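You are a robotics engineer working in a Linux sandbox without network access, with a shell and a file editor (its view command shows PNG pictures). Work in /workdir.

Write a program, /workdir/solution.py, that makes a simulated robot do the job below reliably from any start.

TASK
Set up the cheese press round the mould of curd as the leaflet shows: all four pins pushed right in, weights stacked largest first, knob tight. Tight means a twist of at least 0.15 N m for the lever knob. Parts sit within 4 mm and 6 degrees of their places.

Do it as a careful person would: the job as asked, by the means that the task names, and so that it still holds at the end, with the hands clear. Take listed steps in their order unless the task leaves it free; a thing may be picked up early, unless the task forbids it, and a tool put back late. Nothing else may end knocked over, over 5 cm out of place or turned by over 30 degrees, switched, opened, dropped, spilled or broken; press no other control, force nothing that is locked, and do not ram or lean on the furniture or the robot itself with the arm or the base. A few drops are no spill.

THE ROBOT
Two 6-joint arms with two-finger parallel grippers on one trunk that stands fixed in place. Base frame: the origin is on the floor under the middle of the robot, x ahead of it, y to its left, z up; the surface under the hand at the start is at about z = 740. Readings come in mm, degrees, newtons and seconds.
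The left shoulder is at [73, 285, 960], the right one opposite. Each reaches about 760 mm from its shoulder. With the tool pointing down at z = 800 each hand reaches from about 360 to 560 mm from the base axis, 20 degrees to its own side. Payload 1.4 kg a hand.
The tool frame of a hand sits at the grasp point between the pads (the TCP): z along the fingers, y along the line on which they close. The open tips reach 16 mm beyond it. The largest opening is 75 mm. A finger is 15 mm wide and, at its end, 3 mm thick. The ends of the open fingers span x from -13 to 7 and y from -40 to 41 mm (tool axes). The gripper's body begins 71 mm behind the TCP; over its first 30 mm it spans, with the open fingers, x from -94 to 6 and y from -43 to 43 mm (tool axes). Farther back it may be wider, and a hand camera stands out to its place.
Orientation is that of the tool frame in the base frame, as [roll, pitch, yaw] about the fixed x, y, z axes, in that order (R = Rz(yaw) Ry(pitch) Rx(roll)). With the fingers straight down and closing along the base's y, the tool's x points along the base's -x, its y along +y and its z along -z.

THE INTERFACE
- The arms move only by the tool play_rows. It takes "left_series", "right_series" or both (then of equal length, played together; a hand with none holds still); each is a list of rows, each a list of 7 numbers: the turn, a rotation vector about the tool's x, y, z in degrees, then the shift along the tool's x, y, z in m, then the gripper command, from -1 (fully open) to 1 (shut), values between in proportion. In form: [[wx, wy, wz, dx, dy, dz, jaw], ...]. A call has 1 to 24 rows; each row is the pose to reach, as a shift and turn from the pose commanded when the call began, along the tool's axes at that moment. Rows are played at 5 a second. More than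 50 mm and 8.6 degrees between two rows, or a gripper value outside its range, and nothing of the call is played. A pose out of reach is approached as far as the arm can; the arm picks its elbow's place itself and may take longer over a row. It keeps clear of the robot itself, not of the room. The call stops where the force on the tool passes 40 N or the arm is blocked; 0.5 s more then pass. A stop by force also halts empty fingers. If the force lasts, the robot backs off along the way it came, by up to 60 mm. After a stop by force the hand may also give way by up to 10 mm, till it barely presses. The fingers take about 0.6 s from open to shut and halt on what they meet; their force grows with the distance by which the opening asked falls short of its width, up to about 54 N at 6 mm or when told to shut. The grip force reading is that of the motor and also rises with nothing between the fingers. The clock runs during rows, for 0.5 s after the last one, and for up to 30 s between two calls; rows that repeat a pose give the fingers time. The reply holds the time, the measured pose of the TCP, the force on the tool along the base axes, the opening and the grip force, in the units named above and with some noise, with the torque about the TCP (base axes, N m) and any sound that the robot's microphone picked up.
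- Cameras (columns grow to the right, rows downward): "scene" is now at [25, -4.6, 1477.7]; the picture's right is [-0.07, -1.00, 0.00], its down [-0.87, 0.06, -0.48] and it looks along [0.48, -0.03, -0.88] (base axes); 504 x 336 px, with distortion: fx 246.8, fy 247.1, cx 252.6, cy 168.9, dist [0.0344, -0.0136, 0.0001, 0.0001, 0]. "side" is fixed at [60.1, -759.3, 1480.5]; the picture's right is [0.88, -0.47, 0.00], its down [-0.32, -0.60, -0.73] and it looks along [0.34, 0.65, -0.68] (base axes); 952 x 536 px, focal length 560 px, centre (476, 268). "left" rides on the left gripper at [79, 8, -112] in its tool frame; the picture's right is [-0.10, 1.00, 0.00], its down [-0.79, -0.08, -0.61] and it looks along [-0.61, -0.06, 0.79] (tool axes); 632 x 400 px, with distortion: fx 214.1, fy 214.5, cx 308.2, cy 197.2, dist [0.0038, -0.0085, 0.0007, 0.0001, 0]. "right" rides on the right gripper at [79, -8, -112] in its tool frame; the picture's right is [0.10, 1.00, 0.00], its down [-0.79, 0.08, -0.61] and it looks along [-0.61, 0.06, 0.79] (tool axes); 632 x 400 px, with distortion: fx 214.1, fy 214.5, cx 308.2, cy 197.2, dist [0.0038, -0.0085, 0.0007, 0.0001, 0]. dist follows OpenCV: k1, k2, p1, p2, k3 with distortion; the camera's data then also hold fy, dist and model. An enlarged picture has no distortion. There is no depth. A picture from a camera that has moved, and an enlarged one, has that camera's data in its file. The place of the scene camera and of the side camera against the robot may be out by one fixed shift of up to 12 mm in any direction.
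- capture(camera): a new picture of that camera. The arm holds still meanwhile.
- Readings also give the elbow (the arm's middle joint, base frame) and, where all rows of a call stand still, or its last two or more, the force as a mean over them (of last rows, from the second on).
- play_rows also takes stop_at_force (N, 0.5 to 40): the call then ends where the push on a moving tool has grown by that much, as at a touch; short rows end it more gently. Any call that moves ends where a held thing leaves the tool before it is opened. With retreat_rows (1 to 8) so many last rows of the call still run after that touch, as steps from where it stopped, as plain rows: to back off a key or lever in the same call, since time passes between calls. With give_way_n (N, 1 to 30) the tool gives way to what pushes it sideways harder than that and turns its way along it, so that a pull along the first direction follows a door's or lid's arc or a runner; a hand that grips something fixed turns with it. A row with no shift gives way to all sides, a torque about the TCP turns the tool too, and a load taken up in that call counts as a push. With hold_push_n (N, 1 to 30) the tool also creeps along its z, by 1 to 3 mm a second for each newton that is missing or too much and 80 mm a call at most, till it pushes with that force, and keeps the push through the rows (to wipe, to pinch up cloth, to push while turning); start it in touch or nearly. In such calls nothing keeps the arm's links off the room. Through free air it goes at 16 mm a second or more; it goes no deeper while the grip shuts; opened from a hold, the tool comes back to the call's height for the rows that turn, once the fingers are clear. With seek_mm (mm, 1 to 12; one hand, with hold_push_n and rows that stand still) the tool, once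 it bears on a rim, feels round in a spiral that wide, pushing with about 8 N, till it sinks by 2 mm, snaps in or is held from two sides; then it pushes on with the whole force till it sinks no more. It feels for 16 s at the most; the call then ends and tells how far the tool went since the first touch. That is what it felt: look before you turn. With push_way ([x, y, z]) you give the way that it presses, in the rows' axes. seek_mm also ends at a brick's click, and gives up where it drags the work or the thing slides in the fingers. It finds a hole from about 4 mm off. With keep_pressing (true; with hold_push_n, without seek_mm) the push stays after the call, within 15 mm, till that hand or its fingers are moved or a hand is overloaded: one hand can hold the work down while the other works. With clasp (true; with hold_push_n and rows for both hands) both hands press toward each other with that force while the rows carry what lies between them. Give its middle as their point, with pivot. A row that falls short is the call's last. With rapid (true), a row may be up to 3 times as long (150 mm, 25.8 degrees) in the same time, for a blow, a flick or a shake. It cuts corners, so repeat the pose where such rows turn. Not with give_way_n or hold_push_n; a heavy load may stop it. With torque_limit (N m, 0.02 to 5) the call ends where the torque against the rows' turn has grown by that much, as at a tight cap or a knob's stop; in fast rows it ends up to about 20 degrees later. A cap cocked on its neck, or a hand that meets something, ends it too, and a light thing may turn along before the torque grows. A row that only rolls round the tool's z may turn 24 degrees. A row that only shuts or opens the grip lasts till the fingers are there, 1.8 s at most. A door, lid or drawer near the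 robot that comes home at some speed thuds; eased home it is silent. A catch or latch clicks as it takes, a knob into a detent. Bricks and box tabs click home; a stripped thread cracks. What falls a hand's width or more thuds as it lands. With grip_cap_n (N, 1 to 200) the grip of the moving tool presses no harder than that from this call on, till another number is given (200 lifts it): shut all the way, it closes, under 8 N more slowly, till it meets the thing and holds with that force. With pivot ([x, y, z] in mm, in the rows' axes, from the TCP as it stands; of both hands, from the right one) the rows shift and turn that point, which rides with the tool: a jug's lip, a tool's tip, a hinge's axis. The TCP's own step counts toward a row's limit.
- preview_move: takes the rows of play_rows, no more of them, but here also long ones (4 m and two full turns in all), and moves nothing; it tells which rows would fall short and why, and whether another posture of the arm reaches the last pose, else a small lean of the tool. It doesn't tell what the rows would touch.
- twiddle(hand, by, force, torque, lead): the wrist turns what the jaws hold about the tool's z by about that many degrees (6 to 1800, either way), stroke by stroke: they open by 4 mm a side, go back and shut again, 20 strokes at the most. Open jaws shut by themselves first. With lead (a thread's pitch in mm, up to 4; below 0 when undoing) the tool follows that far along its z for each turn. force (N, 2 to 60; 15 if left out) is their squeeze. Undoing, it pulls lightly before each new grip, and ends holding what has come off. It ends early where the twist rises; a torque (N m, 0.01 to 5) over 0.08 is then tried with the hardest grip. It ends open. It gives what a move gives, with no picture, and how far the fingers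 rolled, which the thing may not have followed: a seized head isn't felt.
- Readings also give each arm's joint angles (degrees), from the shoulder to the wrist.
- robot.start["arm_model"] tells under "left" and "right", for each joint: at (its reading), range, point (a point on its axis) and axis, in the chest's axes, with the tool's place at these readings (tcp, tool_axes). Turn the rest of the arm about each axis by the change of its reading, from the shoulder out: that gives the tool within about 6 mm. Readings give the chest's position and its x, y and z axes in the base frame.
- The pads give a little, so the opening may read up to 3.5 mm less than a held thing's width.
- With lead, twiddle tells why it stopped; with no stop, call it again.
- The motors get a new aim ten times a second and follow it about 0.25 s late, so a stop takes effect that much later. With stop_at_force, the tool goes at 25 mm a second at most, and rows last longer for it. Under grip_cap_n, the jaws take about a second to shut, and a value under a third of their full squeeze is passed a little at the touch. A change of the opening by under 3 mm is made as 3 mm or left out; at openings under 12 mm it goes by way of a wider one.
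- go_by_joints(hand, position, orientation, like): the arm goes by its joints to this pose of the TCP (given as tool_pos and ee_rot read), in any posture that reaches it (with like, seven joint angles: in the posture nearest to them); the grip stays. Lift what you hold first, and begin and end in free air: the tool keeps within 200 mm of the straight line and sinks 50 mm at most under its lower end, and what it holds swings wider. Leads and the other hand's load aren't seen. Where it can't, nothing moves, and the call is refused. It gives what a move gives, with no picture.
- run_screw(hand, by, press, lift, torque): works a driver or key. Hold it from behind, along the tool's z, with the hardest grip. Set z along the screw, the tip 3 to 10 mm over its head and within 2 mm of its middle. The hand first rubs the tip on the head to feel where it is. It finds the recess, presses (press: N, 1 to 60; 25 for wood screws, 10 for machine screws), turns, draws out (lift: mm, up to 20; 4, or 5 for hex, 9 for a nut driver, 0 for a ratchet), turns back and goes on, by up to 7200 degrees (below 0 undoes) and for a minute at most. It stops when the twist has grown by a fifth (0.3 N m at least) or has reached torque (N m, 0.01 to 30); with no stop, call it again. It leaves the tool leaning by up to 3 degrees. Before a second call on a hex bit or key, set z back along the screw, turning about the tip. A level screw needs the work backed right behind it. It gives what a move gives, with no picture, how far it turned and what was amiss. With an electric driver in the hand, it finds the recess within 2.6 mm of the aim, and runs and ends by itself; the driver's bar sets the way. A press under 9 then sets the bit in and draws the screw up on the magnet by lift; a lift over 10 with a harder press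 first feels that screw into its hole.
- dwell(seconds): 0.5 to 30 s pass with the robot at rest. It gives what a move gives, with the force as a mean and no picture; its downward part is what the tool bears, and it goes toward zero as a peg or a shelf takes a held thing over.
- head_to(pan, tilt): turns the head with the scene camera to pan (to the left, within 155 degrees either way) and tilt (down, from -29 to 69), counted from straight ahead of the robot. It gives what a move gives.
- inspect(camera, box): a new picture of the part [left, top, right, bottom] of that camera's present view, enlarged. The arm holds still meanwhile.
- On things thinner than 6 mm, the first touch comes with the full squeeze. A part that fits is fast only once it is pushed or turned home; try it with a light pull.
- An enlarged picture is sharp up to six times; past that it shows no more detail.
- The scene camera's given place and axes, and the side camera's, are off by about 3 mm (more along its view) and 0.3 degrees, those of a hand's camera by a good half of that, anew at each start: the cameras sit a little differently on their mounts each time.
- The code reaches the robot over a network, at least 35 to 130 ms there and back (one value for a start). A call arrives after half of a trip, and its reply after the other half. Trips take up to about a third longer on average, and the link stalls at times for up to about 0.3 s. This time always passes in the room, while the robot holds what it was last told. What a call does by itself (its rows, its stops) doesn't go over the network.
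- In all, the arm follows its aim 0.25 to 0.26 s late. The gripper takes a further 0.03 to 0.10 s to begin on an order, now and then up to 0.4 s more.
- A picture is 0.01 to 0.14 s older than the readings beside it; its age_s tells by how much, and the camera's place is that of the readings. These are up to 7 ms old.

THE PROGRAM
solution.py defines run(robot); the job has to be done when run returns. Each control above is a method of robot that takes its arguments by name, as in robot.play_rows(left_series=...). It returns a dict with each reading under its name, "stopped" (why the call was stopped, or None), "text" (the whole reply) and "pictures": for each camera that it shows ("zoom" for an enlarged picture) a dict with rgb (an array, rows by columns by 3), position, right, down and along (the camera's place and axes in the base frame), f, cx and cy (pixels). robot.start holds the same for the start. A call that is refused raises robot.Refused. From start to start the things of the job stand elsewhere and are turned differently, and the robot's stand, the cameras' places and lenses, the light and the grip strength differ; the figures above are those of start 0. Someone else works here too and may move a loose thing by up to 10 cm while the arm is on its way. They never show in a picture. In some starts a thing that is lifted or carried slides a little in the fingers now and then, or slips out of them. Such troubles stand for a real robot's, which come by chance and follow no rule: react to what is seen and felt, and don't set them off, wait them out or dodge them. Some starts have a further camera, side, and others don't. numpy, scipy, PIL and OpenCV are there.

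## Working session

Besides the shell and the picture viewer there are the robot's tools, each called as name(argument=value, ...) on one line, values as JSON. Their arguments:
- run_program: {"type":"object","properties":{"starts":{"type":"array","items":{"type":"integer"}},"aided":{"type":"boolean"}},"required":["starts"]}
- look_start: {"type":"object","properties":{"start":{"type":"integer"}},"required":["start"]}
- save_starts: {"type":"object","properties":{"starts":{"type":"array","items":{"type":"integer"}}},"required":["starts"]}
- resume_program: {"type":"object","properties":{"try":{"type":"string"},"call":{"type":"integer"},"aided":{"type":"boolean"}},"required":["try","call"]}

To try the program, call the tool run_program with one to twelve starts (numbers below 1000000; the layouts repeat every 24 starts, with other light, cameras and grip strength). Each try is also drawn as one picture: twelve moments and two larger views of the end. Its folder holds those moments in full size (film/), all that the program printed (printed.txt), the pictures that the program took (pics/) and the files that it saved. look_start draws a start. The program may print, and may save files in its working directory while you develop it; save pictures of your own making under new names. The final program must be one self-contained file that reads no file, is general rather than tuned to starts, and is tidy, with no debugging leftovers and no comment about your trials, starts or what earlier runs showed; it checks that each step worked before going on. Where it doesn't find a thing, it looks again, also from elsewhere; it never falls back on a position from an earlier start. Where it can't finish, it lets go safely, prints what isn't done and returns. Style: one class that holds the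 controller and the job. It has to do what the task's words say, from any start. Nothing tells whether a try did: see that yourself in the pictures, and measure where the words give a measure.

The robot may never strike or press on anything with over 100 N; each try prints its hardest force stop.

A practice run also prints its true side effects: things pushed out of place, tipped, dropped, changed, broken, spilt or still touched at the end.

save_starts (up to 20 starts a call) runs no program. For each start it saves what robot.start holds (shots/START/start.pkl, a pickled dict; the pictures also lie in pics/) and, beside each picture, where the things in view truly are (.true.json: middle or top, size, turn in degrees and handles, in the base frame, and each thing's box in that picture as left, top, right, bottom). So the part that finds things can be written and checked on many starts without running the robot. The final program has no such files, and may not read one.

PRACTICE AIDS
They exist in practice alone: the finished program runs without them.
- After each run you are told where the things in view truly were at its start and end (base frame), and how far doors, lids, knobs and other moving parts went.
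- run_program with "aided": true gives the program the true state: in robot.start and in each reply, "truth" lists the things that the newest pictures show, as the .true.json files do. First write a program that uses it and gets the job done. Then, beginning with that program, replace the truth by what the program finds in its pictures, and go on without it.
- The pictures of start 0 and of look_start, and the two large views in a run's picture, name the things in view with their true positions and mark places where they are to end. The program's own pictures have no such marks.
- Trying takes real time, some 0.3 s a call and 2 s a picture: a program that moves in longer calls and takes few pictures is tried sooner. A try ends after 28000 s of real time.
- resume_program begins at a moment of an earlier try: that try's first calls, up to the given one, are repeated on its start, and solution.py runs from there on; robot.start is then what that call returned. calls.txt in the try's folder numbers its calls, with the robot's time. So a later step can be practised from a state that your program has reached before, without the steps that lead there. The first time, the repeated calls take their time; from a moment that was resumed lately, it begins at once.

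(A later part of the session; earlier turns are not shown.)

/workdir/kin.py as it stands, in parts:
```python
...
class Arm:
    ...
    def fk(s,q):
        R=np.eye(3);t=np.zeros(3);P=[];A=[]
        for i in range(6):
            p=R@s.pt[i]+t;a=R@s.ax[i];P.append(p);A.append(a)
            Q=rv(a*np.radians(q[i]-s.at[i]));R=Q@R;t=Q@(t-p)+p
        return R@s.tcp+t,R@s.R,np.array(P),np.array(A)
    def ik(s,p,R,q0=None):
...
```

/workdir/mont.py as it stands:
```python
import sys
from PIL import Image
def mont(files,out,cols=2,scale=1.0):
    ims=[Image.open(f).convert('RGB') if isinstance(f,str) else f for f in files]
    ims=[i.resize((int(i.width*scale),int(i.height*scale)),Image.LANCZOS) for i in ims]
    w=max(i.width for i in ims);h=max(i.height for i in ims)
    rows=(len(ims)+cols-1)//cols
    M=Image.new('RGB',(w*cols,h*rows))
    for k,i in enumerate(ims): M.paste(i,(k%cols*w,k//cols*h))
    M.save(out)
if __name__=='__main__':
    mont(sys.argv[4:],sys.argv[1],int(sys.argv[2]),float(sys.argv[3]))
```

run_program(starts=[0,1,15], aided=true)

```text
start 0: the program ran to its end; ended at 7 s after 35 calls; force stops 0; side effects: none; picture: runs/005_start0/film.png
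truly, at the start (base frame, mm): press frame middle [471.0, -17.0, 850.0], turned -89.0 degrees; whey pan middle [515.0, 291.0, 750.0], turned -121.0 degrees; cheese mould middle [308.0, 165.0, 775.0], turned 63.0 degrees; follower disc middle [348.0, 341.0, 761.0], turned 83.0 degrees; guide bar middle [337.0, -82.0, 749.0], turned -93.0 degrees; plunger rod middle [274.0, 372.0, 777.0], turned -44.0 degrees; press lever middle [236.0, -82.0, 781.0], turned -100.0 degrees; steel pin middle [281.0, -327.0, 749.0], turned -88.0 degrees; steel pin middle [283.0, -369.0, 749.0], turned -88.0 degrees; steel pin middle [285.0, -410.0, 749.0], turned -88.0 degrees; steel pin middle [286.0, -452.0, 749.0], turned -88.0 degrees; black weight middle [399.0, -308.0, 746.0], turned -76.0 degrees; red weight middle [552.0, -390.0, 746.0], turned -73.0 degrees; green weight middle [561.0, -304.0, 746.0], turned -122.0 degrees; yellow weight middle [394.0, -385.0, 746.0], turned -98.0 degrees; lever knob middle [381.0, -446.0, 754.0], turned -92.0 degrees
truly, at the end (base frame, mm): press frame middle [471.0, -17.0, 850.0], turned -89.0 degrees; whey pan middle [515.0, 291.0, 750.0], turned -121.0 degrees; cheese mould middle [308.0, 165.0, 775.0], turned 63.0 degrees; follower disc middle [348.0, 341.0, 761.0], turned 83.0 degrees; guide bar middle [337.0, -82.0, 749.0], turned -93.0 degrees; plunger rod middle [274.0, 372.0, 777.0], turned -44.0 degrees; press lever middle [236.0, -82.0, 781.0], turned -100.0 degrees; steel pin middle [281.0, -327.0, 749.0], turned -88.0 degrees; steel pin middle [283.0, -369.0, 749.0], turned -88.0 degrees; steel pin middle [285.0, -410.0, 749.0], turned -88.0 degrees; steel pin middle [286.0, -452.0, 749.0], turned -88.0 degrees; black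 weight middle [399.0, -308.0, 746.0], turned -76.0 degrees; red weight middle [552.0, -390.0, 746.0], turned -73.0 degrees; green weight middle [561.0, -304.0, 746.0], turned -122.0 degrees; yellow weight middle [394.0, -385.0, 746.0], turned -98.0 degrees; lever knob middle [381.0, -446.0, 754.0], turned -92.0 degrees
[{'name': 'press frame', 'centre': [471.0, -17.0, 850.0], 'size': [320.0, 150.0, 220.0], 'yaw': -89.0, 'tilt': 0, 'foot_top_z': [740.0, 960.0]}, {'name': 'whey pan', 'centre': [515.0, 291.0, 750.0], 'size': [116.0, 116.0, 20.0], 'yaw': -121.0, 'tilt': 0, 'foot_top_z': [740.0, 760.0]}, {'name': 'cheese mould', 'centre': [308.0, 165.0, 775.0], 'size': [84.0, 84.0, 70.0], 'yaw': 63.0, 'tilt': 0, 'foot_top_z': [740.0, 810.0]}, {'name': 'follower disc', 'centre': [348.0, 341.0, 761.0], 'size': [76.0, 76.0, 42.0], 'yaw': 83.0, 'tilt': 0, 'foot_top_z': [740.0, 782.0]}, {'name': 'guide bar', 'centre': [337.0, -82.0, 749.0], 'size': [220.0, 50.0, 18.0], 'yaw': -93.0, 'tilt': 0, 'foot_top_z': [740.0, 758.0]}, {'name': 'plunger rod', 'centre': [274.0, 372.0, 777.0], 'size': [20.0, 20.0, 74.0], 'yaw': -44.0, 'tilt': 0, 'foot_top_z': [740.0, 814.0]}, {'name': 'press lever', 'centre': [236.0, -82.0, 781.0], 'size': [315.0, 32.0, 82.0], 'yaw': -100.0, 'tilt': 0, 'foot_top_z': [740.0, 822.0]}, {'name': 'steel pin', 'centre': [281.0, -327.0, 749.0], 'size': [16.0, 16.0, 70.0], 'yaw': -88.0, 'tilt': 90, 'foot_top_z': [740.0, 758.0]}, {'name': 'steel pin', 'centre': [283.0, -369.0, 749.0], 'size': [16.0, 16.0, 70.0], 'yaw': -88.0, 'tilt': 90, 'foot_top_z': [740.0, 758.0]}, {'name': 'steel pin', 'centre': [285.0, -410.0, 749.0], 'size': [16.0, 16.0, 70.0], 'yaw': -88.0, 'tilt': 90, 'foot_top_z': [740.0, 758.0]}, {'name': 'steel pin', 'centre': [286.0, -452.0, 749.0], 'size':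 [16.0, 16.0, 70.0], 'yaw': -88.0, 'tilt': 90, 'foot_top_z': [740.0, 758.0]}, {'name': 'black weight', 'centre': [399.0, -308.0, 746.0], 'size': [56.0, 56.0, 12.0], 'yaw': -76.0, 'tilt': 0, 'foot_top_z': [740.0, 752.0]}, {'name': 'red weight', 'centre': [552.0, -390.0, 746.0], 'size': [50.0, 50.0, 12.0], 'yaw': -73.0, 'tilt': 0, 'foot_top_z': [740.0, 752.0]}, {'name': 'green weight', 'centre': [561.0, -304.0, 746.0], 'size': [44.0, 44.0, 12.0], 'yaw': -122.0, 'tilt': 0, 'foot_top_z': [740.0, 752.0]}, {'name': 'yellow weight', 'centre': [394.0, -385.0, 746.0], 'size': [38.0, 38.0, 12.0], 'yaw': -98.0, 'tilt': 0, 'foot_top_z': [740.0, 752.0]}, {'name': 'lever knob', 'centre': [381.0, -446.0, 754.0], 'size': [34.0, 31.0, 29.0], 'yaw': -92.0, 'tilt': 0, 'foot_top_z': [740.0, 769.0]}]

start 1: the program ran to its end; ended at 8 s after 35 calls; force stops 0; side effects: none; picture: runs/005_start1/film.png
truly, at the start (base frame, mm): press frame middle [493.0, -56.0, 850.0], turned 86.0 degrees; whey pan middle [483.0, 217.0, 750.0], turned 10.0 degrees; cheese mould middle [333.0, 168.0, 775.0], turned -112.0 degrees; follower disc middle [319.0, 375.0, 761.0], turned -13.0 degrees; guide bar middle [338.0, -52.0, 749.0], turned -88.0 degrees; plunger rod middle [237.0, 245.0, 777.0], turned 42.0 degrees; press lever middle [235.0, 44.0, 781.0], turned 89.0 degrees; steel pin middle [308.0, -216.0, 749.0], turned -117.0 degrees; steel pin middle [289.0, -253.0, 749.0], turned -117.0 degrees; steel pin middle [270.0, -289.0, 749.0], turned -117.0 degrees; steel pin middle [251.0, -327.0, 749.0], turned -117.0 degrees; black weight middle [419.0, -297.0, 746.0], turned -173.0 degrees; red weight middle [694.0, -384.0, 746.0], turned -97.0 degrees; green weight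 middle [529.0, -312.0, 746.0], turned -35.0 degrees; yellow weight middle [459.0, -416.0, 746.0], turned -107.0 degrees; lever knob middle [542.0, -440.0, 754.0], turned -27.0 degrees
truly, at the end (base frame, mm): press frame middle [493.0, -56.0, 850.0], turned 86.0 degrees; whey pan middle [483.0, 217.0, 750.0], turned 10.0 degrees; cheese mould middle [333.0, 168.0, 775.0], turned -112.0 degrees; follower disc middle [319.0, 375.0, 761.0], turned -13.0 degrees; guide bar middle [338.0, -52.0, 749.0], turned -88.0 degrees; plunger rod middle [237.0, 245.0, 777.0], turned 42.0 degrees; press lever middle [235.0, 44.0, 781.0], turned 89.0 degrees; steel pin middle [308.0, -216.0, 749.0], turned -117.0 degrees; steel pin middle [289.0, -253.0, 749.0], turned -117.0 degrees; steel pin middle [270.0, -289.0, 749.0], turned -117.0 degrees; steel pin middle [251.0, -327.0, 749.0], turned -117.0 degrees; black weight middle [419.0, -297.0, 746.0], turned -173.0 degrees; red weight middle [694.0, -384.0, 746.0], turned -97.0 degrees; green weight middle [529.0, -312.0, 746.0], turned -35.0 degrees; yellow weight middle [459.0, -416.0, 746.0], turned -107.0 degrees; lever knob middle [542.0, -440.0, 754.0], turned -27.0 degrees
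[{'name': 'press frame', 'centre': [493.0, -56.0, 850.0], 'size': [320.0, 150.0, 220.0], 'yaw': 86.0, 'tilt': 0, 'foot_top_z': [740.0, 960.0]}, {'name': 'whey pan', 'centre': [483.0, 217.0, 750.0], 'size': [116.0, 116.0, 20.0], 'yaw': 10.0, 'tilt': 0, 'foot_top_z': [740.0, 760.0]}, {'name': 'cheese mould', 'centre': [333.0, 168.0, 775.0], 'size': [84.0, 84.0, 70.0], 'yaw': -112.0, 'tilt': 0, 'foot_top_z': [740.0, 810.0]}, {'name': 'follower disc', 'centre': [319.0, 375.0, 761.0], 'size': [76.0, 76.0, 42.0], 'yaw': -13.0, 'tilt': 0, 'foot_top_z': [740.0, 782.0]}, {'name': 'guide bar', 'centre': [338.0, -52.0, 749.0], 'size': [220.0, 50.0, 18.0], 'yaw': -88.0, 'tilt': 0, 'foot_top_z': [740.0, 758.0]}, {'name': 'plunger rod', 'centre': [237.0, 245.0, 777.0], 'size': [20.0, 20.0, 74.0], 'yaw': 42.0, 'tilt': 0, 'foot_top_z': [740.0, 814.0]}, {'name': 'press lever', 'centre': [235.0, 44.0, 781.0], 'size': [315.0, 32.0, 82.0], 'yaw': 89.0, 'tilt': 0, 'foot_top_z': [740.0, 822.0]}, {'name': 'steel pin', 'centre': [308.0, -216.0, 749.0], 'size': [16.0, 16.0, 70.0], 'yaw': -117.0, 'tilt': 90, 'foot_top_z': [740.0, 758.0]}, {'name': 'steel pin', 'centre': [289.0, -253.0, 749.0], 'size': [16.0, 16.0, 70.0], 'yaw': -117.0, 'tilt': 90, 'foot_top_z': [740.0, 758.0]}, {'name': 'steel pin', 'centre': [270.0, -289.0, 749.0], 'size': [16.0, 16.0, 70.0], 'yaw': -117.0, 'tilt': 90, 'foot_top_z': [740.0, 758.0]}, {'name': 'steel pin', 'centre': [251.0, -327.0, 749.0], 'size': [16.0, 16.0, 70.0], 'yaw': -117.0, 'tilt': 90, 'foot_top_z': [740.0, 758.0]}, {'name': 'black weight', 'centre': [419.0, -297.0, 746.0], 'size': [56.0, 56.0, 12.0], 'yaw': -173.0, 'tilt': 0, 'foot_top_z': [740.0, 752.0]}, {'name': 'red weight', 'centre': [694.0, -384.0, 746.0], 'size': [50.0, 50.0, 12.0], 'yaw': -97.0, 'tilt':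 0, 'foot_top_z': [740.0, 752.0]}, {'name': 'green weight', 'centre': [529.0, -312.0, 746.0], 'size': [44.0, 44.0, 12.0], 'yaw': -35.0, 'tilt': 0, 'foot_top_z': [740.0, 752.0]}, {'name': 'yellow weight', 'centre': [459.0, -416.0, 746.0], 'size': [38.0, 38.0, 12.0], 'yaw': -107.0, 'tilt': 0, 'foot_top_z': [740.0, 752.0]}, {'name': 'lever knob', 'centre': [542.0, -440.0, 754.0], 'size': [34.0, 31.0, 29.0], 'yaw': -27.0, 'tilt': 0, 'foot_top_z': [740.0, 769.0]}]

start 15: the program ran to its end; ended at 8 s after 35 calls; force stops 0; side effects: none; picture: runs/005_start15/film.png
truly, at the start (base frame, mm): press frame middle [602.0, -77.0, 850.0], turned 91.0 degrees; whey pan middle [582.0, 239.0, 750.0], turned -82.0 degrees; cheese mould middle [443.0, 147.0, 775.0], turned -132.0 degrees; follower disc middle [490.0, 378.0, 761.0], turned 137.0 degrees; guide bar middle [431.0, -73.0, 749.0], turned -98.0 degrees; plunger rod middle [360.0, 328.0, 777.0], turned -1.0 degrees; press lever middle [336.0, -51.0, 781.0], turned -94.0 degrees; steel pin middle [392.0, -359.0, 749.0], turned -89.0 degrees; steel pin middle [393.0, -401.0, 749.0], turned -89.0 degrees; steel pin middle [394.0, -442.0, 749.0], turned -89.0 degrees; steel pin middle [395.0, -484.0, 749.0], turned -89.0 degrees; black weight middle [372.0, -262.0, 746.0], turned -83.0 degrees; red weight middle [667.0, -469.0, 746.0], turned -125.0 degrees; green weight middle [632.0, -331.0, 746.0], turned -109.0 degrees; yellow weight middle [531.0, -407.0, 746.0], turned -161.0 degrees; lever knob middle [546.0, -511.0, 754.0], turned 26.0 degrees
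truly, at the end (base frame, mm): press frame middle [602.0, -77.0, 850.0], turned 91.0 degrees; whey pan middle [582.0, 239.0, 750.0], turned -82.0 degrees; cheese mould middle [443.0, 147.0, 775.0], turned -132.0 degrees; follower disc middle [490.0, 378.0, 761.0], turned 137.0 degrees; guide bar middle [431.0, -73.0, 749.0], turned -98.0 degrees; plunger rod middle [360.0, 328.0, 777.0], turned -1.0 degrees; press lever middle [336.0, -51.0, 781.0], turned -94.0 degrees; steel pin middle [392.0, -359.0, 749.0], turned -89.0 degrees; steel pin middle [393.0, -401.0, 749.0], turned -89.0 degrees; steel pin middle [394.0, -442.0, 749.0], turned -89.0 degrees; steel pin middle [395.0, -484.0, 749.0], turned -89.0 degrees; black weight middle [372.0, -262.0, 746.0], turned -83.0 degrees; red weight middle [667.0, -469.0, 746.0], turned -125.0 degrees; green weight middle [632.0, -331.0, 746.0], turned -109.0 degrees; yellow weight middle [531.0, -407.0, 746.0], turned -161.0 degrees; lever knob middle [546.0, -511.0, 754.0], turned 26.0 degrees
[{'name': 'press frame', 'centre': [602.0, -77.0, 850.0], 'size': [320.0, 150.0, 220.0], 'yaw': 91.0, 'tilt': 0, 'foot_top_z': [740.0, 960.0]}, {'name': 'whey pan', 'centre': [582.0, 239.0, 750.0], 'size': [116.0, 116.0, 20.0], 'yaw': -82.0, 'tilt': 0, 'foot_top_z': [740.0, 760.0]}, {'name': 'cheese mould', 'centre': [443.0, 147.0, 775.0], 'size': [84.0, 84.0, 70.0], 'yaw': -132.0, 'tilt': 0, 'foot_top_z': [740.0, 810.0]}, {'name': 'follower disc', 'centre': [490.0, 378.0, 761.0], 'size': [76.0, 76.0, 42.0], 'yaw': 137.0, 'tilt': 0, 'foot_top_z': [740.0, 782.0]}, {'name': 'guide bar', 'centre': [431.0, -73.0, 749.0], 'size': [220.0, 50.0, 18.0], 'yaw': -98.0, 'tilt': 0, 'foot_top_z': [740.0, 758.0]}, {'name': 'plunger rod', 'centre':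 [360.0, 328.0, 777.0], 'size': [20.0, 20.0, 74.0], 'yaw': -1.0, 'tilt': 0, 'foot_top_z': [740.0, 814.0]}, {'name': 'press lever', 'centre': [336.0, -51.0, 781.0], 'size': [315.0, 32.0, 82.0], 'yaw': -94.0, 'tilt': 0, 'foot_top_z': [740.0, 822.0]}, {'name': 'steel pin', 'centre': [392.0, -359.0, 749.0], 'size': [16.0, 16.0, 70.0], 'yaw': -89.0, 'tilt': 90, 'foot_top_z': [740.0, 758.0]}, {'name': 'steel pin', 'centre': [393.0, -401.0, 749.0], 'size': [16.0, 16.0, 70.0], 'yaw': -89.0, 'tilt': 90, 'foot_top_z': [740.0, 758.0]}, {'name': 'steel pin', 'centre': [394.0, -442.0, 749.0], 'size': [16.0, 16.0, 70.0], 'yaw': -89.0, 'tilt': 90, 'foot_top_z': [740.0, 758.0]}, {'name': 'steel pin', 'centre': [395.0, -484.0, 749.0], 'size': [16.0, 16.0, 70.0], 'yaw': -89.0, 'tilt': 90, 'foot_top_z': [740.0, 758.0]}, {'name': 'black weight', 'centre': [372.0, -262.0, 746.0], 'size': [56.0, 56.0, 12.0], 'yaw': -83.0, 'tilt': 0, 'foot_top_z': [740.0, 752.0]}, {'name': 'red weight', 'centre': [667.0, -469.0, 746.0], 'size': [50.0, 50.0, 12.0], 'yaw': -125.0, 'tilt': 0, 'foot_top_z': [740.0, 752.0]}, {'name': 'green weight', 'centre': [632.0, -331.0, 746.0], 'size': [44.0, 44.0, 12.0], 'yaw': -109.0, 'tilt': 0, 'foot_top_z': [740.0, 752.0]}, {'name': 'yellow weight', 'centre': [531.0, -407.0, 746.0], 'size': [38.0, 38.0, 12.0], 'yaw': -161.0, 'tilt': 0, 'foot_top_z': [740.0, 752.0]}, {'name': 'lever knob', 'centre': [546.0, -511.0, 754.0], 'size': [34.0, 31.0, 29.0], 'yaw': 26.0, 'tilt': 0, 'foot_top_z': [740.0, 769.0]}]
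```

```bash
cd /workdir; ls runs/005_start0; python3 -c "
import pickle
from PIL import Image
from mont import mont
d=pickle.load(open('runs/005_start0/zoom.pkl','rb'))
print(list(d))
mont([Image.fromarray(d['side:press frame'+k]['rgb']) for k in ('L','R','BL','BR')],'v/a.png',2,1.0)
"
```

```text
calls.txt
film
film.png
pics
printed.txt
solution.py
zoom.pkl
['side', 'side:press frameL', 'side:press frameR', 'side:press frameBL', 'side:press frameBR', 'side:whey pan', 'side:cheese mould', 'side:follower disc', 'side:guide bar', 'side:plunger rod', 'side:press leverL', 'side:press leverR', 'side:steel pin', 'side:black weight', 'side:yellow weight', 'side:lever knob', 'scene', 'scene:press frameL', 'scene:press frameR', 'scene:press frameBL', 'scene:press frameBR', 'scene:whey pan', 'scene:cheese mould', 'scene:follower disc', 'scene:guide bar', 'scene:plunger rod', 'scene:press leverL', 'scene:press leverR', 'scene:steel pin', 'scene:black weight', 'scene:yellow weight', 'scene:lever knob']
```

View /workdir/v/a.png

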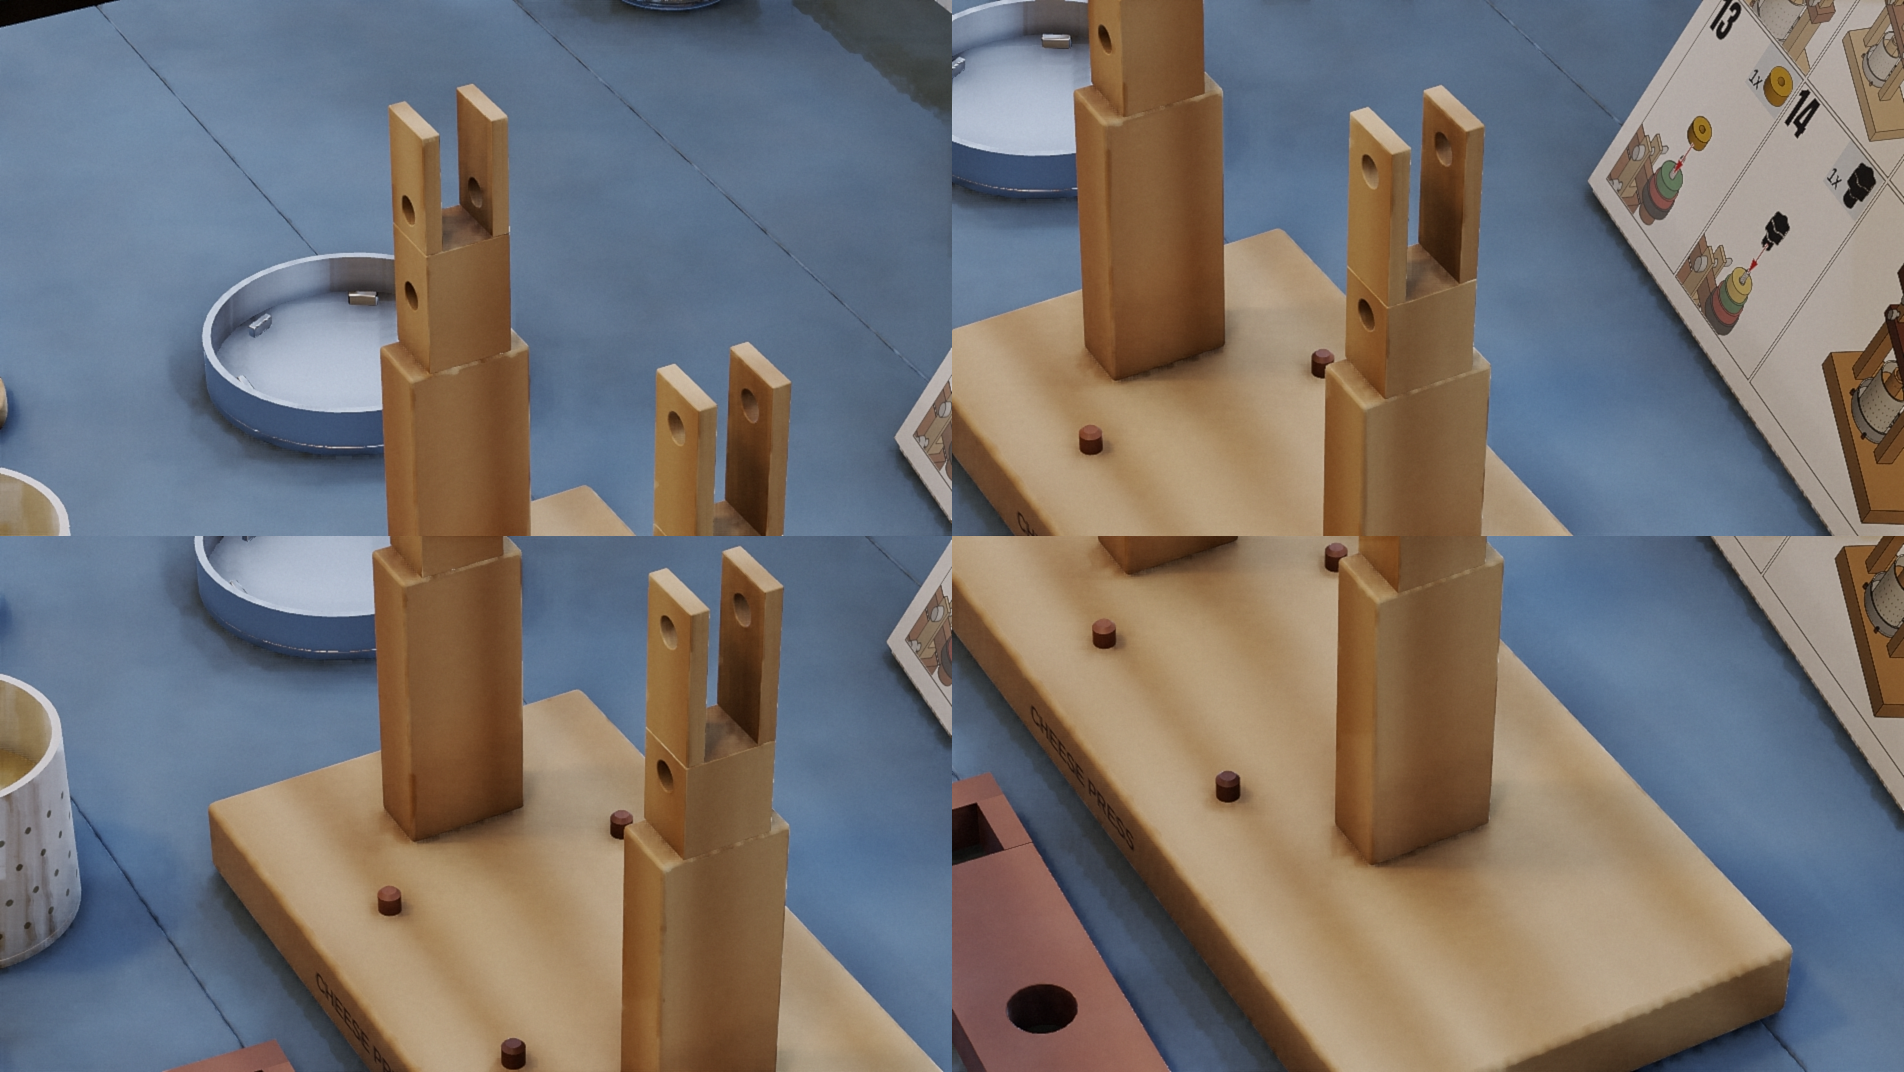

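```bash
cd /workdir; python3 -c "
import pickle
from PIL import Image
from mont import mont
d=pickle.load(open('runs/005_start0/zoom.pkl','rb'))
mont([Image.fromarray(d['side:'+k]['rgb']) for k in ('press leverL','press leverR','steel pin','yellow weight')],'v/a.png',2,1.0)
d=pickle.load(open('runs/005_start1/zoom.pkl','rb'))
mont([Image.fromarray(d['side:'+k]['rgb']) for k in ('whey pan','cheese mould','follower disc','plunger rod')],'v/b.png',2,.8)
"
```

```text
(no output)
```

View /workdir/v/a.png

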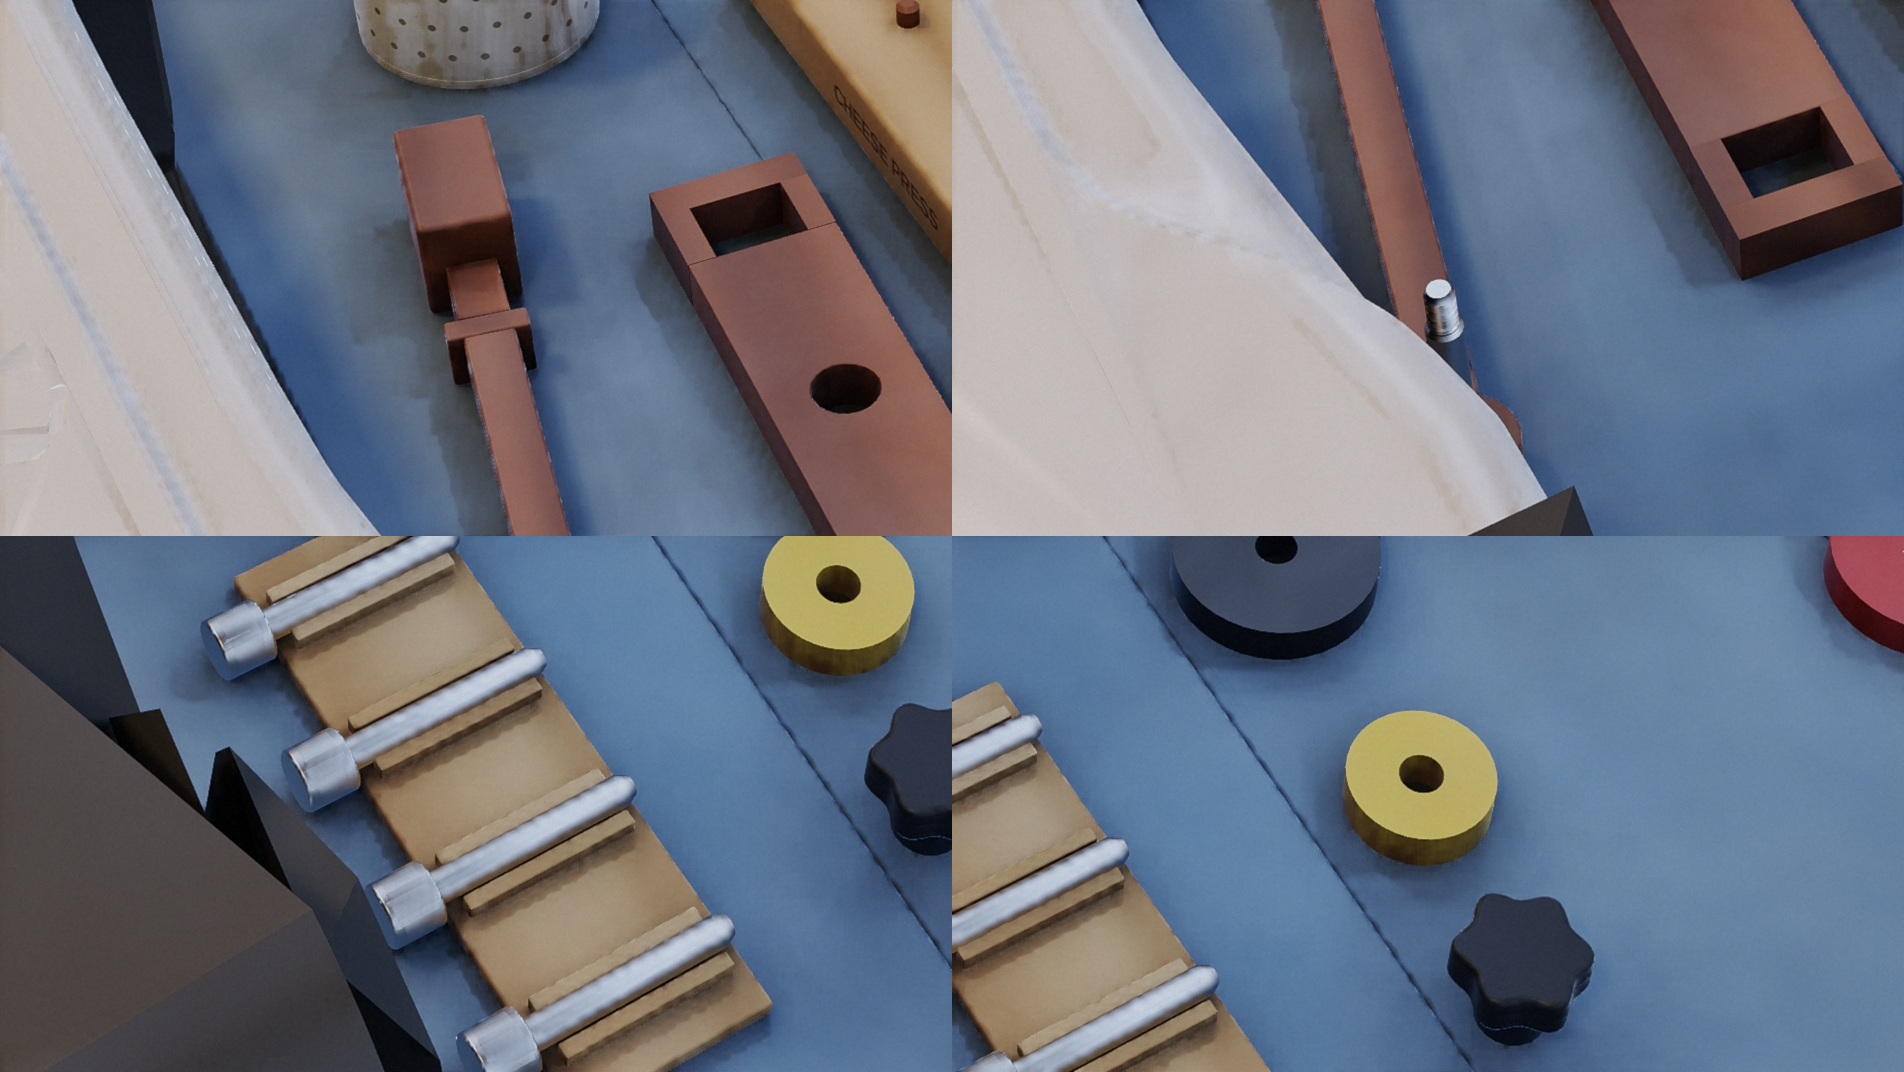

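View /workdir/v/b.png

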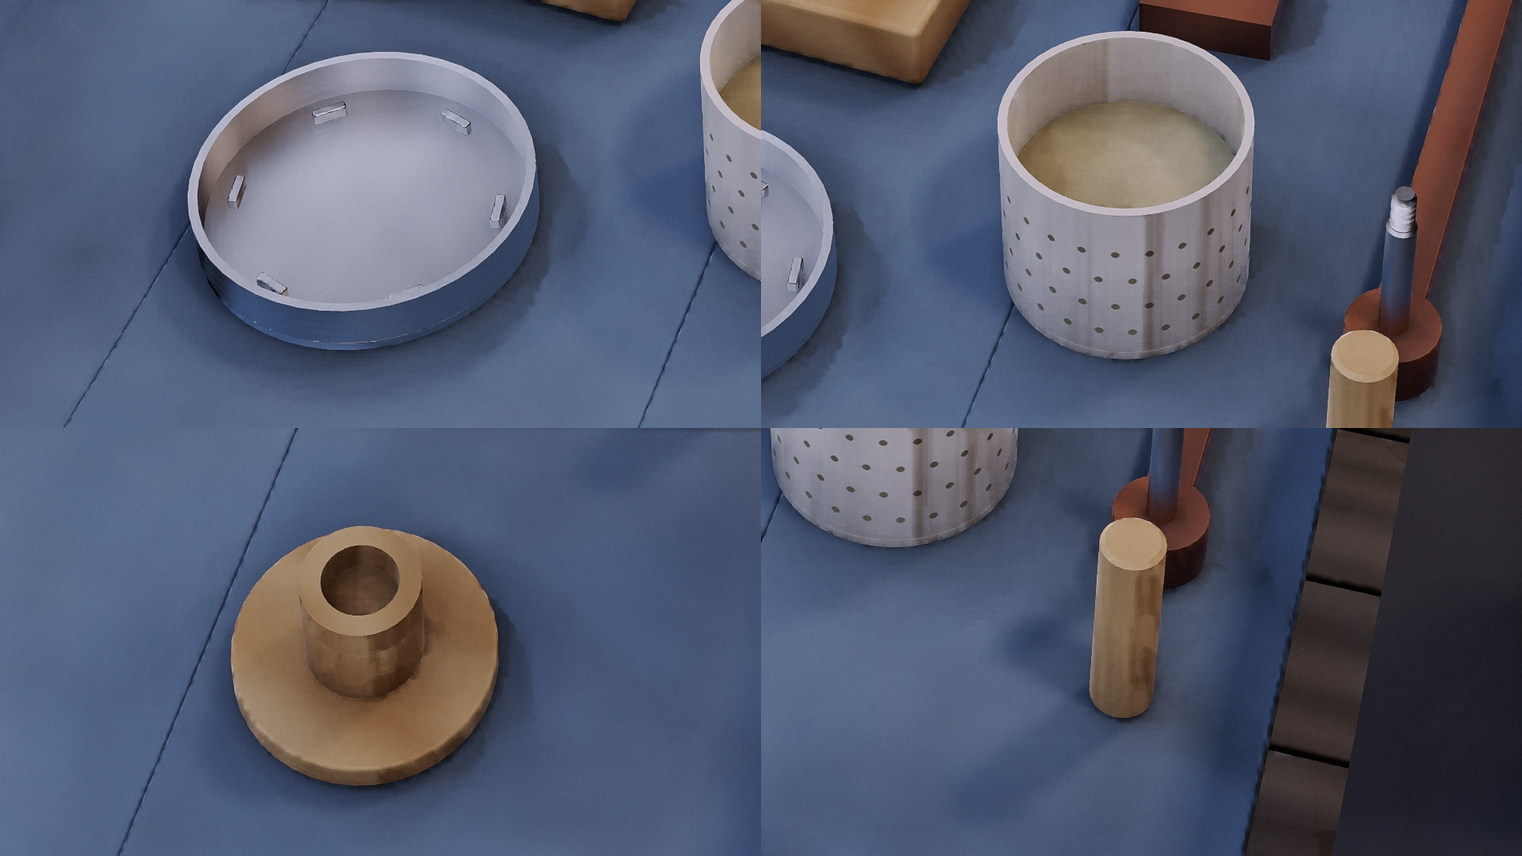

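```bash
cd /workdir; python3 -c "
import pickle
from PIL import Image
from mont import mont
d=pickle.load(open('runs/005_start15/zoom.pkl','rb'))
mont([Image.fromarray(d['side:'+k]['rgb']) for k in ('press leverL','press leverR','press frameL','lever knob')],'v/a.png',2,.9)
mont([Image.fromarray(d['scene:'+k]['rgb']) for k in ('press leverL','press leverR','press frameL','press frameR','guide bar','steel pin')],'v/b.png',3,1)
"
```

```text
(no output)
```

View /workdir/v/a.png

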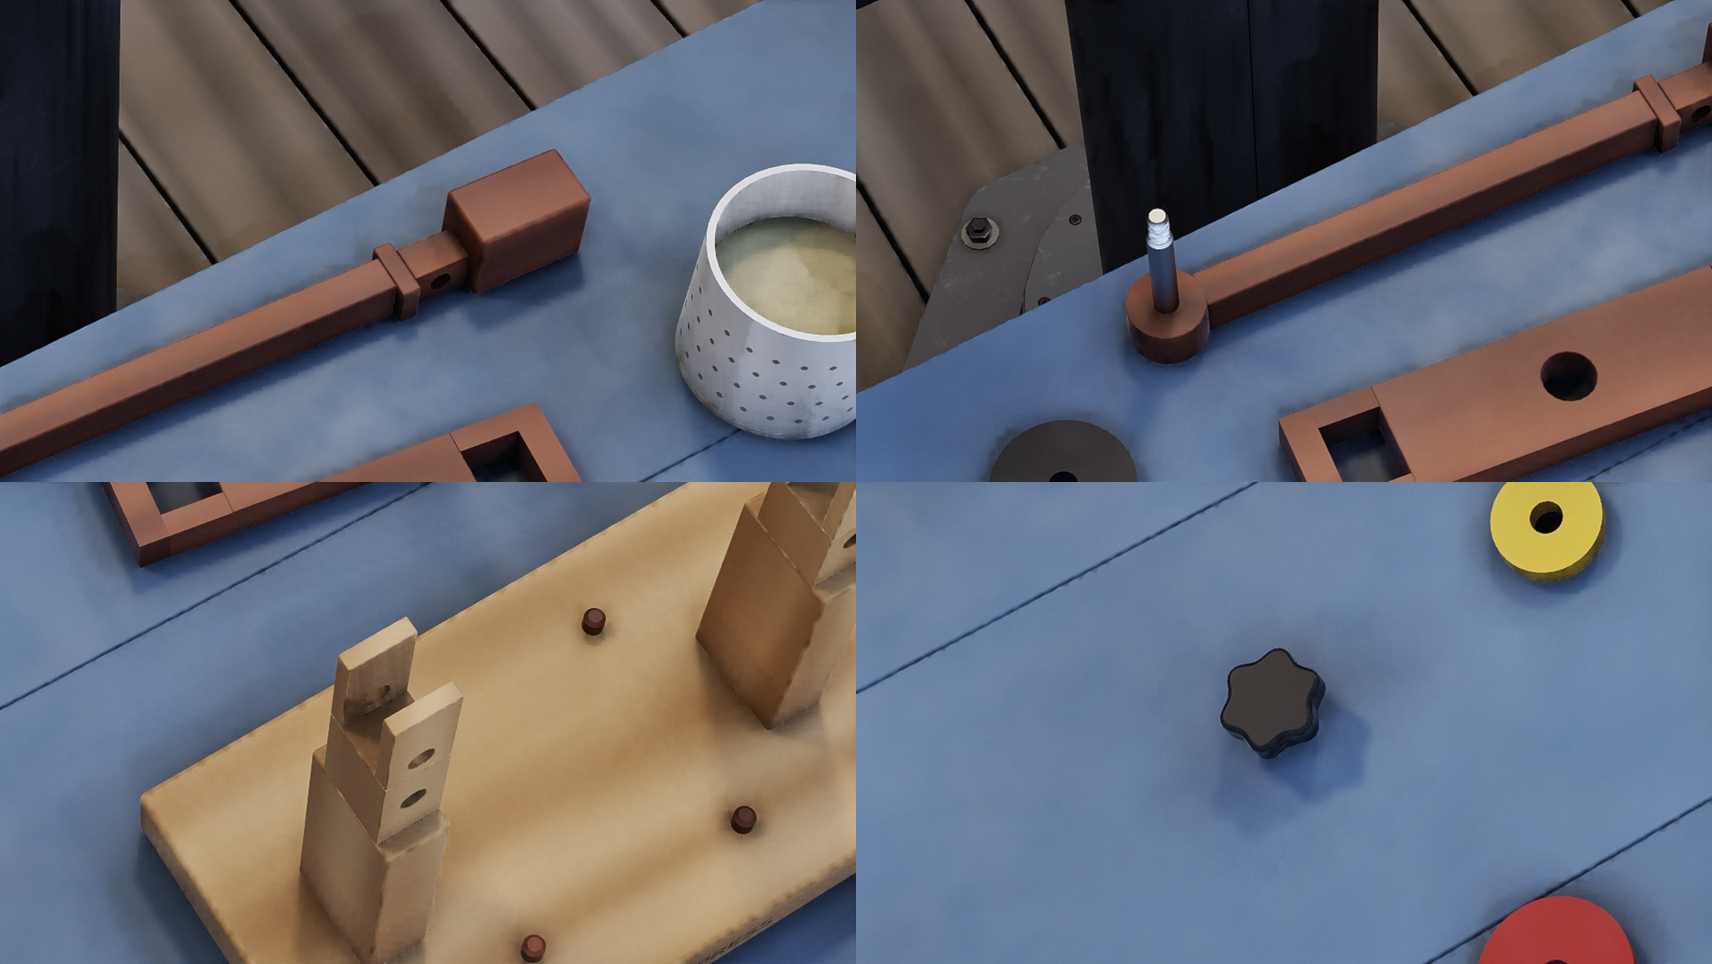

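View /workdir/v/b.png

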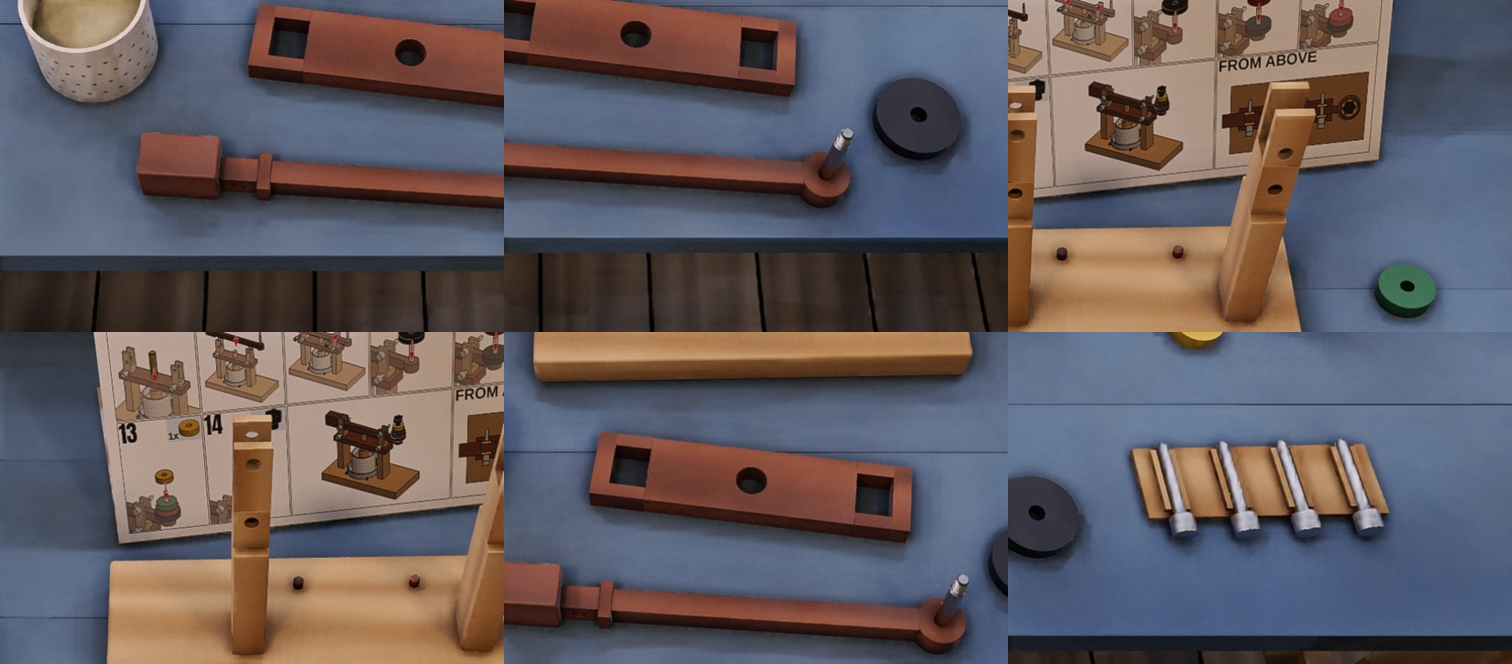

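```bash
cd /workdir; cat > solution.py <<'E'
import numpy as np, pickle
from scipy.spatial.transform import Rotation as Rot
np.set_printoptions(precision=1,suppress=True,linewidth=200)
def rv(v): return Rot.from_rotvec(v).as_matrix()
def rpy(a): return Rot.from_euler('xyz',a,degrees=True).as_matrix()
def down(az,tilt): return rv([0,0,np.radians(az)])@rv([0,-np.radians(tilt),0])@rpy([180,0,180])
class C:
    def __init__(s,robot):
        s.robot=robot; s.r=robot.start
        s.cmd={h:(np.array(s.r[h+'_tool_pos']),rpy(s.r[h+'_ee_rot'])) for h in('left','right')}
        s.jaw={'left':-1,'right':-1}
    def move(s,h,p,R,step=30,hold=2,**kw):
        p0,R0=s.cmd[h]; p=np.array(p,float)
        w=Rot.from_matrix(R0.T@R).as_rotvec(degrees=True); d=R0.T@(p-p0)
        n=int(max(1,np.ceil(np.linalg.norm(d)/step),np.ceil(np.linalg.norm(w)/7)))
        rows=[[*(w*k/n),*(d*k/n/1000),s.jaw[h]] for k in list(range(1,n+1))+[n]*hold]
        r=s.r=s.robot.play_rows(**{h+'_series':rows},**kw); s.cmd[h]=(p,R)
        e=Rot.from_matrix(rpy(r[h+'_ee_rot'])@R.T).as_rotvec(degrees=True)
        print(r['time_s'],p,'err',np.array(r[h+'_tool_pos'])-p,e,'F',r[h+'_force'],r['stopped'],list(r['pictures']))
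        return r
def run(robot):
    c=C(robot)
    c.move('left',[250,400,980],down(20,0))
    c.jaw['right']=1
    r=c.move('right',[471,-215,850],down(0,0))
    r=c.move('right',[471,-215,764],down(0,0))
    for y in (-190,-175,-165,-150,-130,-105):
        r=c.move('right',[471,y,764],down(0,0),step=5)
        if r['stopped']: print(r['text']); break
    r=c.move('right',[471,-215,764],down(0,0))
    r=c.move('right',[400,-280,900],down(0,0))
    robot.capture(camera='scene')
E
```

```text
(no output)
```

run_program(starts=[0])

```text
start 0: the program ran to its end; ended at 22 s after 12 calls; force stops 0; side effects: none; picture: runs/006_start0/film.png
truly, at the start (base frame, mm): press frame middle [471.0, -17.0, 850.0], turned -89.0 degrees; whey pan middle [515.0, 291.0, 750.0], turned -121.0 degrees; cheese mould middle [308.0, 165.0, 775.0], turned 63.0 degrees; follower disc middle [348.0, 341.0, 761.0], turned 83.0 degrees; guide bar middle [337.0, -82.0, 749.0], turned -93.0 degrees; plunger rod middle [274.0, 372.0, 777.0], turned -44.0 degrees; press lever middle [236.0, -82.0, 781.0], turned -100.0 degrees; steel pin middle [281.0, -327.0, 749.0], turned -88.0 degrees; steel pin middle [283.0, -369.0, 749.0], turned -88.0 degrees; steel pin middle [285.0, -410.0, 749.0], turned -88.0 degrees; steel pin middle [286.0, -452.0, 749.0], turned -88.0 degrees; black weight middle [399.0, -308.0, 746.0], turned -76.0 degrees; red weight middle [552.0, -390.0, 746.0], turned -73.0 degrees; green weight middle [561.0, -304.0, 746.0], turned -122.0 degrees; yellow weight middle [394.0, -385.0, 746.0], turned -98.0 degrees; lever knob middle [381.0, -446.0, 754.0], turned -92.0 degrees
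truly, at the end (base frame, mm): press frame middle [471.0, 8.0, 850.0], turned -89.0 degrees; whey pan middle [515.0, 291.0, 750.0], turned -121.0 degrees; cheese mould middle [308.0, 165.0, 775.0], turned 63.0 degrees; follower disc middle [348.0, 341.0, 761.0], turned 83.0 degrees; guide bar middle [337.0, -82.0, 749.0], turned -93.0 degrees; plunger rod middle [274.0, 372.0, 777.0], turned -44.0 degrees; press lever middle [236.0, -82.0, 781.0], turned -100.0 degrees; steel pin middle [281.0, -327.0, 749.0], turned -88.0 degrees; steel pin middle [283.0, -369.0, 749.0], turned -88.0 degrees; steel pin middle [285.0, -410.0, 749.0], turned -88.0 degrees; steel pin middle [286.0, -452.0, 749.0], turned -88.0 degrees; black weight middle [399.0, -308.0, 746.0], turned -76.0 degrees; red weight middle [552.0, -390.0, 746.0], turned -73.0 degrees; green weight middle [561.0, -304.0, 746.0], turned -122.0 degrees; yellow weight middle [394.0, -385.0, 746.0], turned -98.0 degrees; lever knob middle [381.0, -446.0, 754.0], turned -92.0 degrees
3.8 [250. 400. 980.] err [-7.  -3.3 -0.6] [0.  1.1 0.1] F [-3.5, -2.9, -2.5] None []
6.3 [ 471. -215.  850.] err [-3.7 -1.1  4. ] [0.6 0.2 0.3] F [-9.5, -2.0, -0.7] None []
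7.9 [ 471. -215.  764.] err [ 2.2  0.3 10.1] [ 0.8 -0.7  0.2] F [0.4, -0.4, 1.0] None []
9.8 [ 471. -190.  764.] err [ 0.5 -0.8  5.6] [ 0.8 -0.5  0.3] F [-9.8, -2.5, 1.5] None []
11.4 [ 471. -175.  764.] err [ 0.7 -8.5  5.5] [-0.5 -0.6  0.2] F [-8.7, -4.6, 1.3] None []
12.8 [ 471. -165.  764.] err [  0.7 -18.    5.8] [-2.2 -0.5  0.2] F [-8.8, -7.6, 0.9] None []
14.3 [ 471. -150.  764.] err [  0.9 -32.3   6.3] [-4.7 -0.   0.2] F [-9.2, -9.6, 2.1] None []
16.1 [ 471. -130.  764.] err [  0.4 -46.    7.9] [-7.5  0.5  0.2] F [-8.9, -12.3, 2.4] None []
18.0 [ 471. -105.  764.] err [ -0.4 -51.4   9.2] [-8.9  0.8  0.3] F [-7.3, -12.6, 3.6] None []
19.8 [ 471. -215.  764.] err [-4.9  1.3 -7.3] [-0.2  1.6 -0.8] F [8.3, 2.4, -1.8] None []
21.9 [ 400. -280.  900.] err [ 4.3  4.  -3.3] [-0.  -0.4 -0.4] F [6.6, 1.5, 0.9] None []
```

```bash
cd /workdir; (sed '/^if __name__/,$d' kin.py; cat <<'E'
def down(az,tilt): return rv([0,0,np.radians(az)])@rv([0,-np.radians(tilt),0])@rpy([180,0,180])
def run(robot):
    h='right'; r=robot.start
    a=Arm(r['arm_model'][h],np.array(r['chest position']))
    cmd=[np.array(r[h+'_tool_pos']),rpy(r[h+'_ee_rot'])]
    log=[]
    def play(poses,tag):
        p0,R0=cmd
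        rows=[[*Rot.from_matrix(R0.T@R).as_rotvec(degrees=True),*(R0.T@(p-p0)/1000),-1] for p,R in poses]
        r=robot.play_rows(right_series=rows); cmd[:]=poses[-1]
        log.append((tag,cmd[0],cmd[1],{k:v for k,v in r.items() if k!='pictures'}))
    def line(p,R,tag,hold=1):
        p0,R0=cmd; w=Rot.from_matrix(R0.T@R).as_rotvec()
        n=int(max(1,np.ceil(np.linalg.norm(p-p0)/30),np.ceil(np.linalg.norm(w)/0.12)))
        play([(p0+(p-p0)*k/n,R0@rv(w*k/n)) for k in list(range(1,n+1))+[n]*hold],tag)
    rng=np.random.default_rng(0)
    for P,tilt in (([400,-350,900],10),([600,-330,900],45)):
        line(np.array(P,float),down(0,tilt),'go')
        q0,e=a.ik(cmd[0],cmd[1])
        for d in [0,0,.5,1,1.5,2,2.5,3,3.2,3.4,3.6,3.8,4,3.5,3,2.5,2,1.5,1,.5,0,-.2,-.4,-.6,-.8,-1,-2,-3,0]:
            p,R,_,_=a.fk(q0+d*np.array([1,1,-1,1,1,1]))
            line(p,R,'ramp',0)
        for k in range(4):
            r=robot.dwell(seconds=1); log.append(('dwell',cmd[0],cmd[1],{k:v for k,v in r.items() if k!='pictures'}))
        for k in range(12):
            p,R,_,_=a.fk(q0+rng.uniform(-4,4,6)); line(p,R,'rand',0)
            r=robot.dwell(seconds=1); log.append(('dwell',cmd[0],cmd[1],{k:v for k,v in r.items() if k!='pictures'}))
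    pickle.dump((log,robot.start['arm_model'],robot.start['chest position']),open('log.pkl','wb'))
E
) > solution.py
```

```text
(no output)
```

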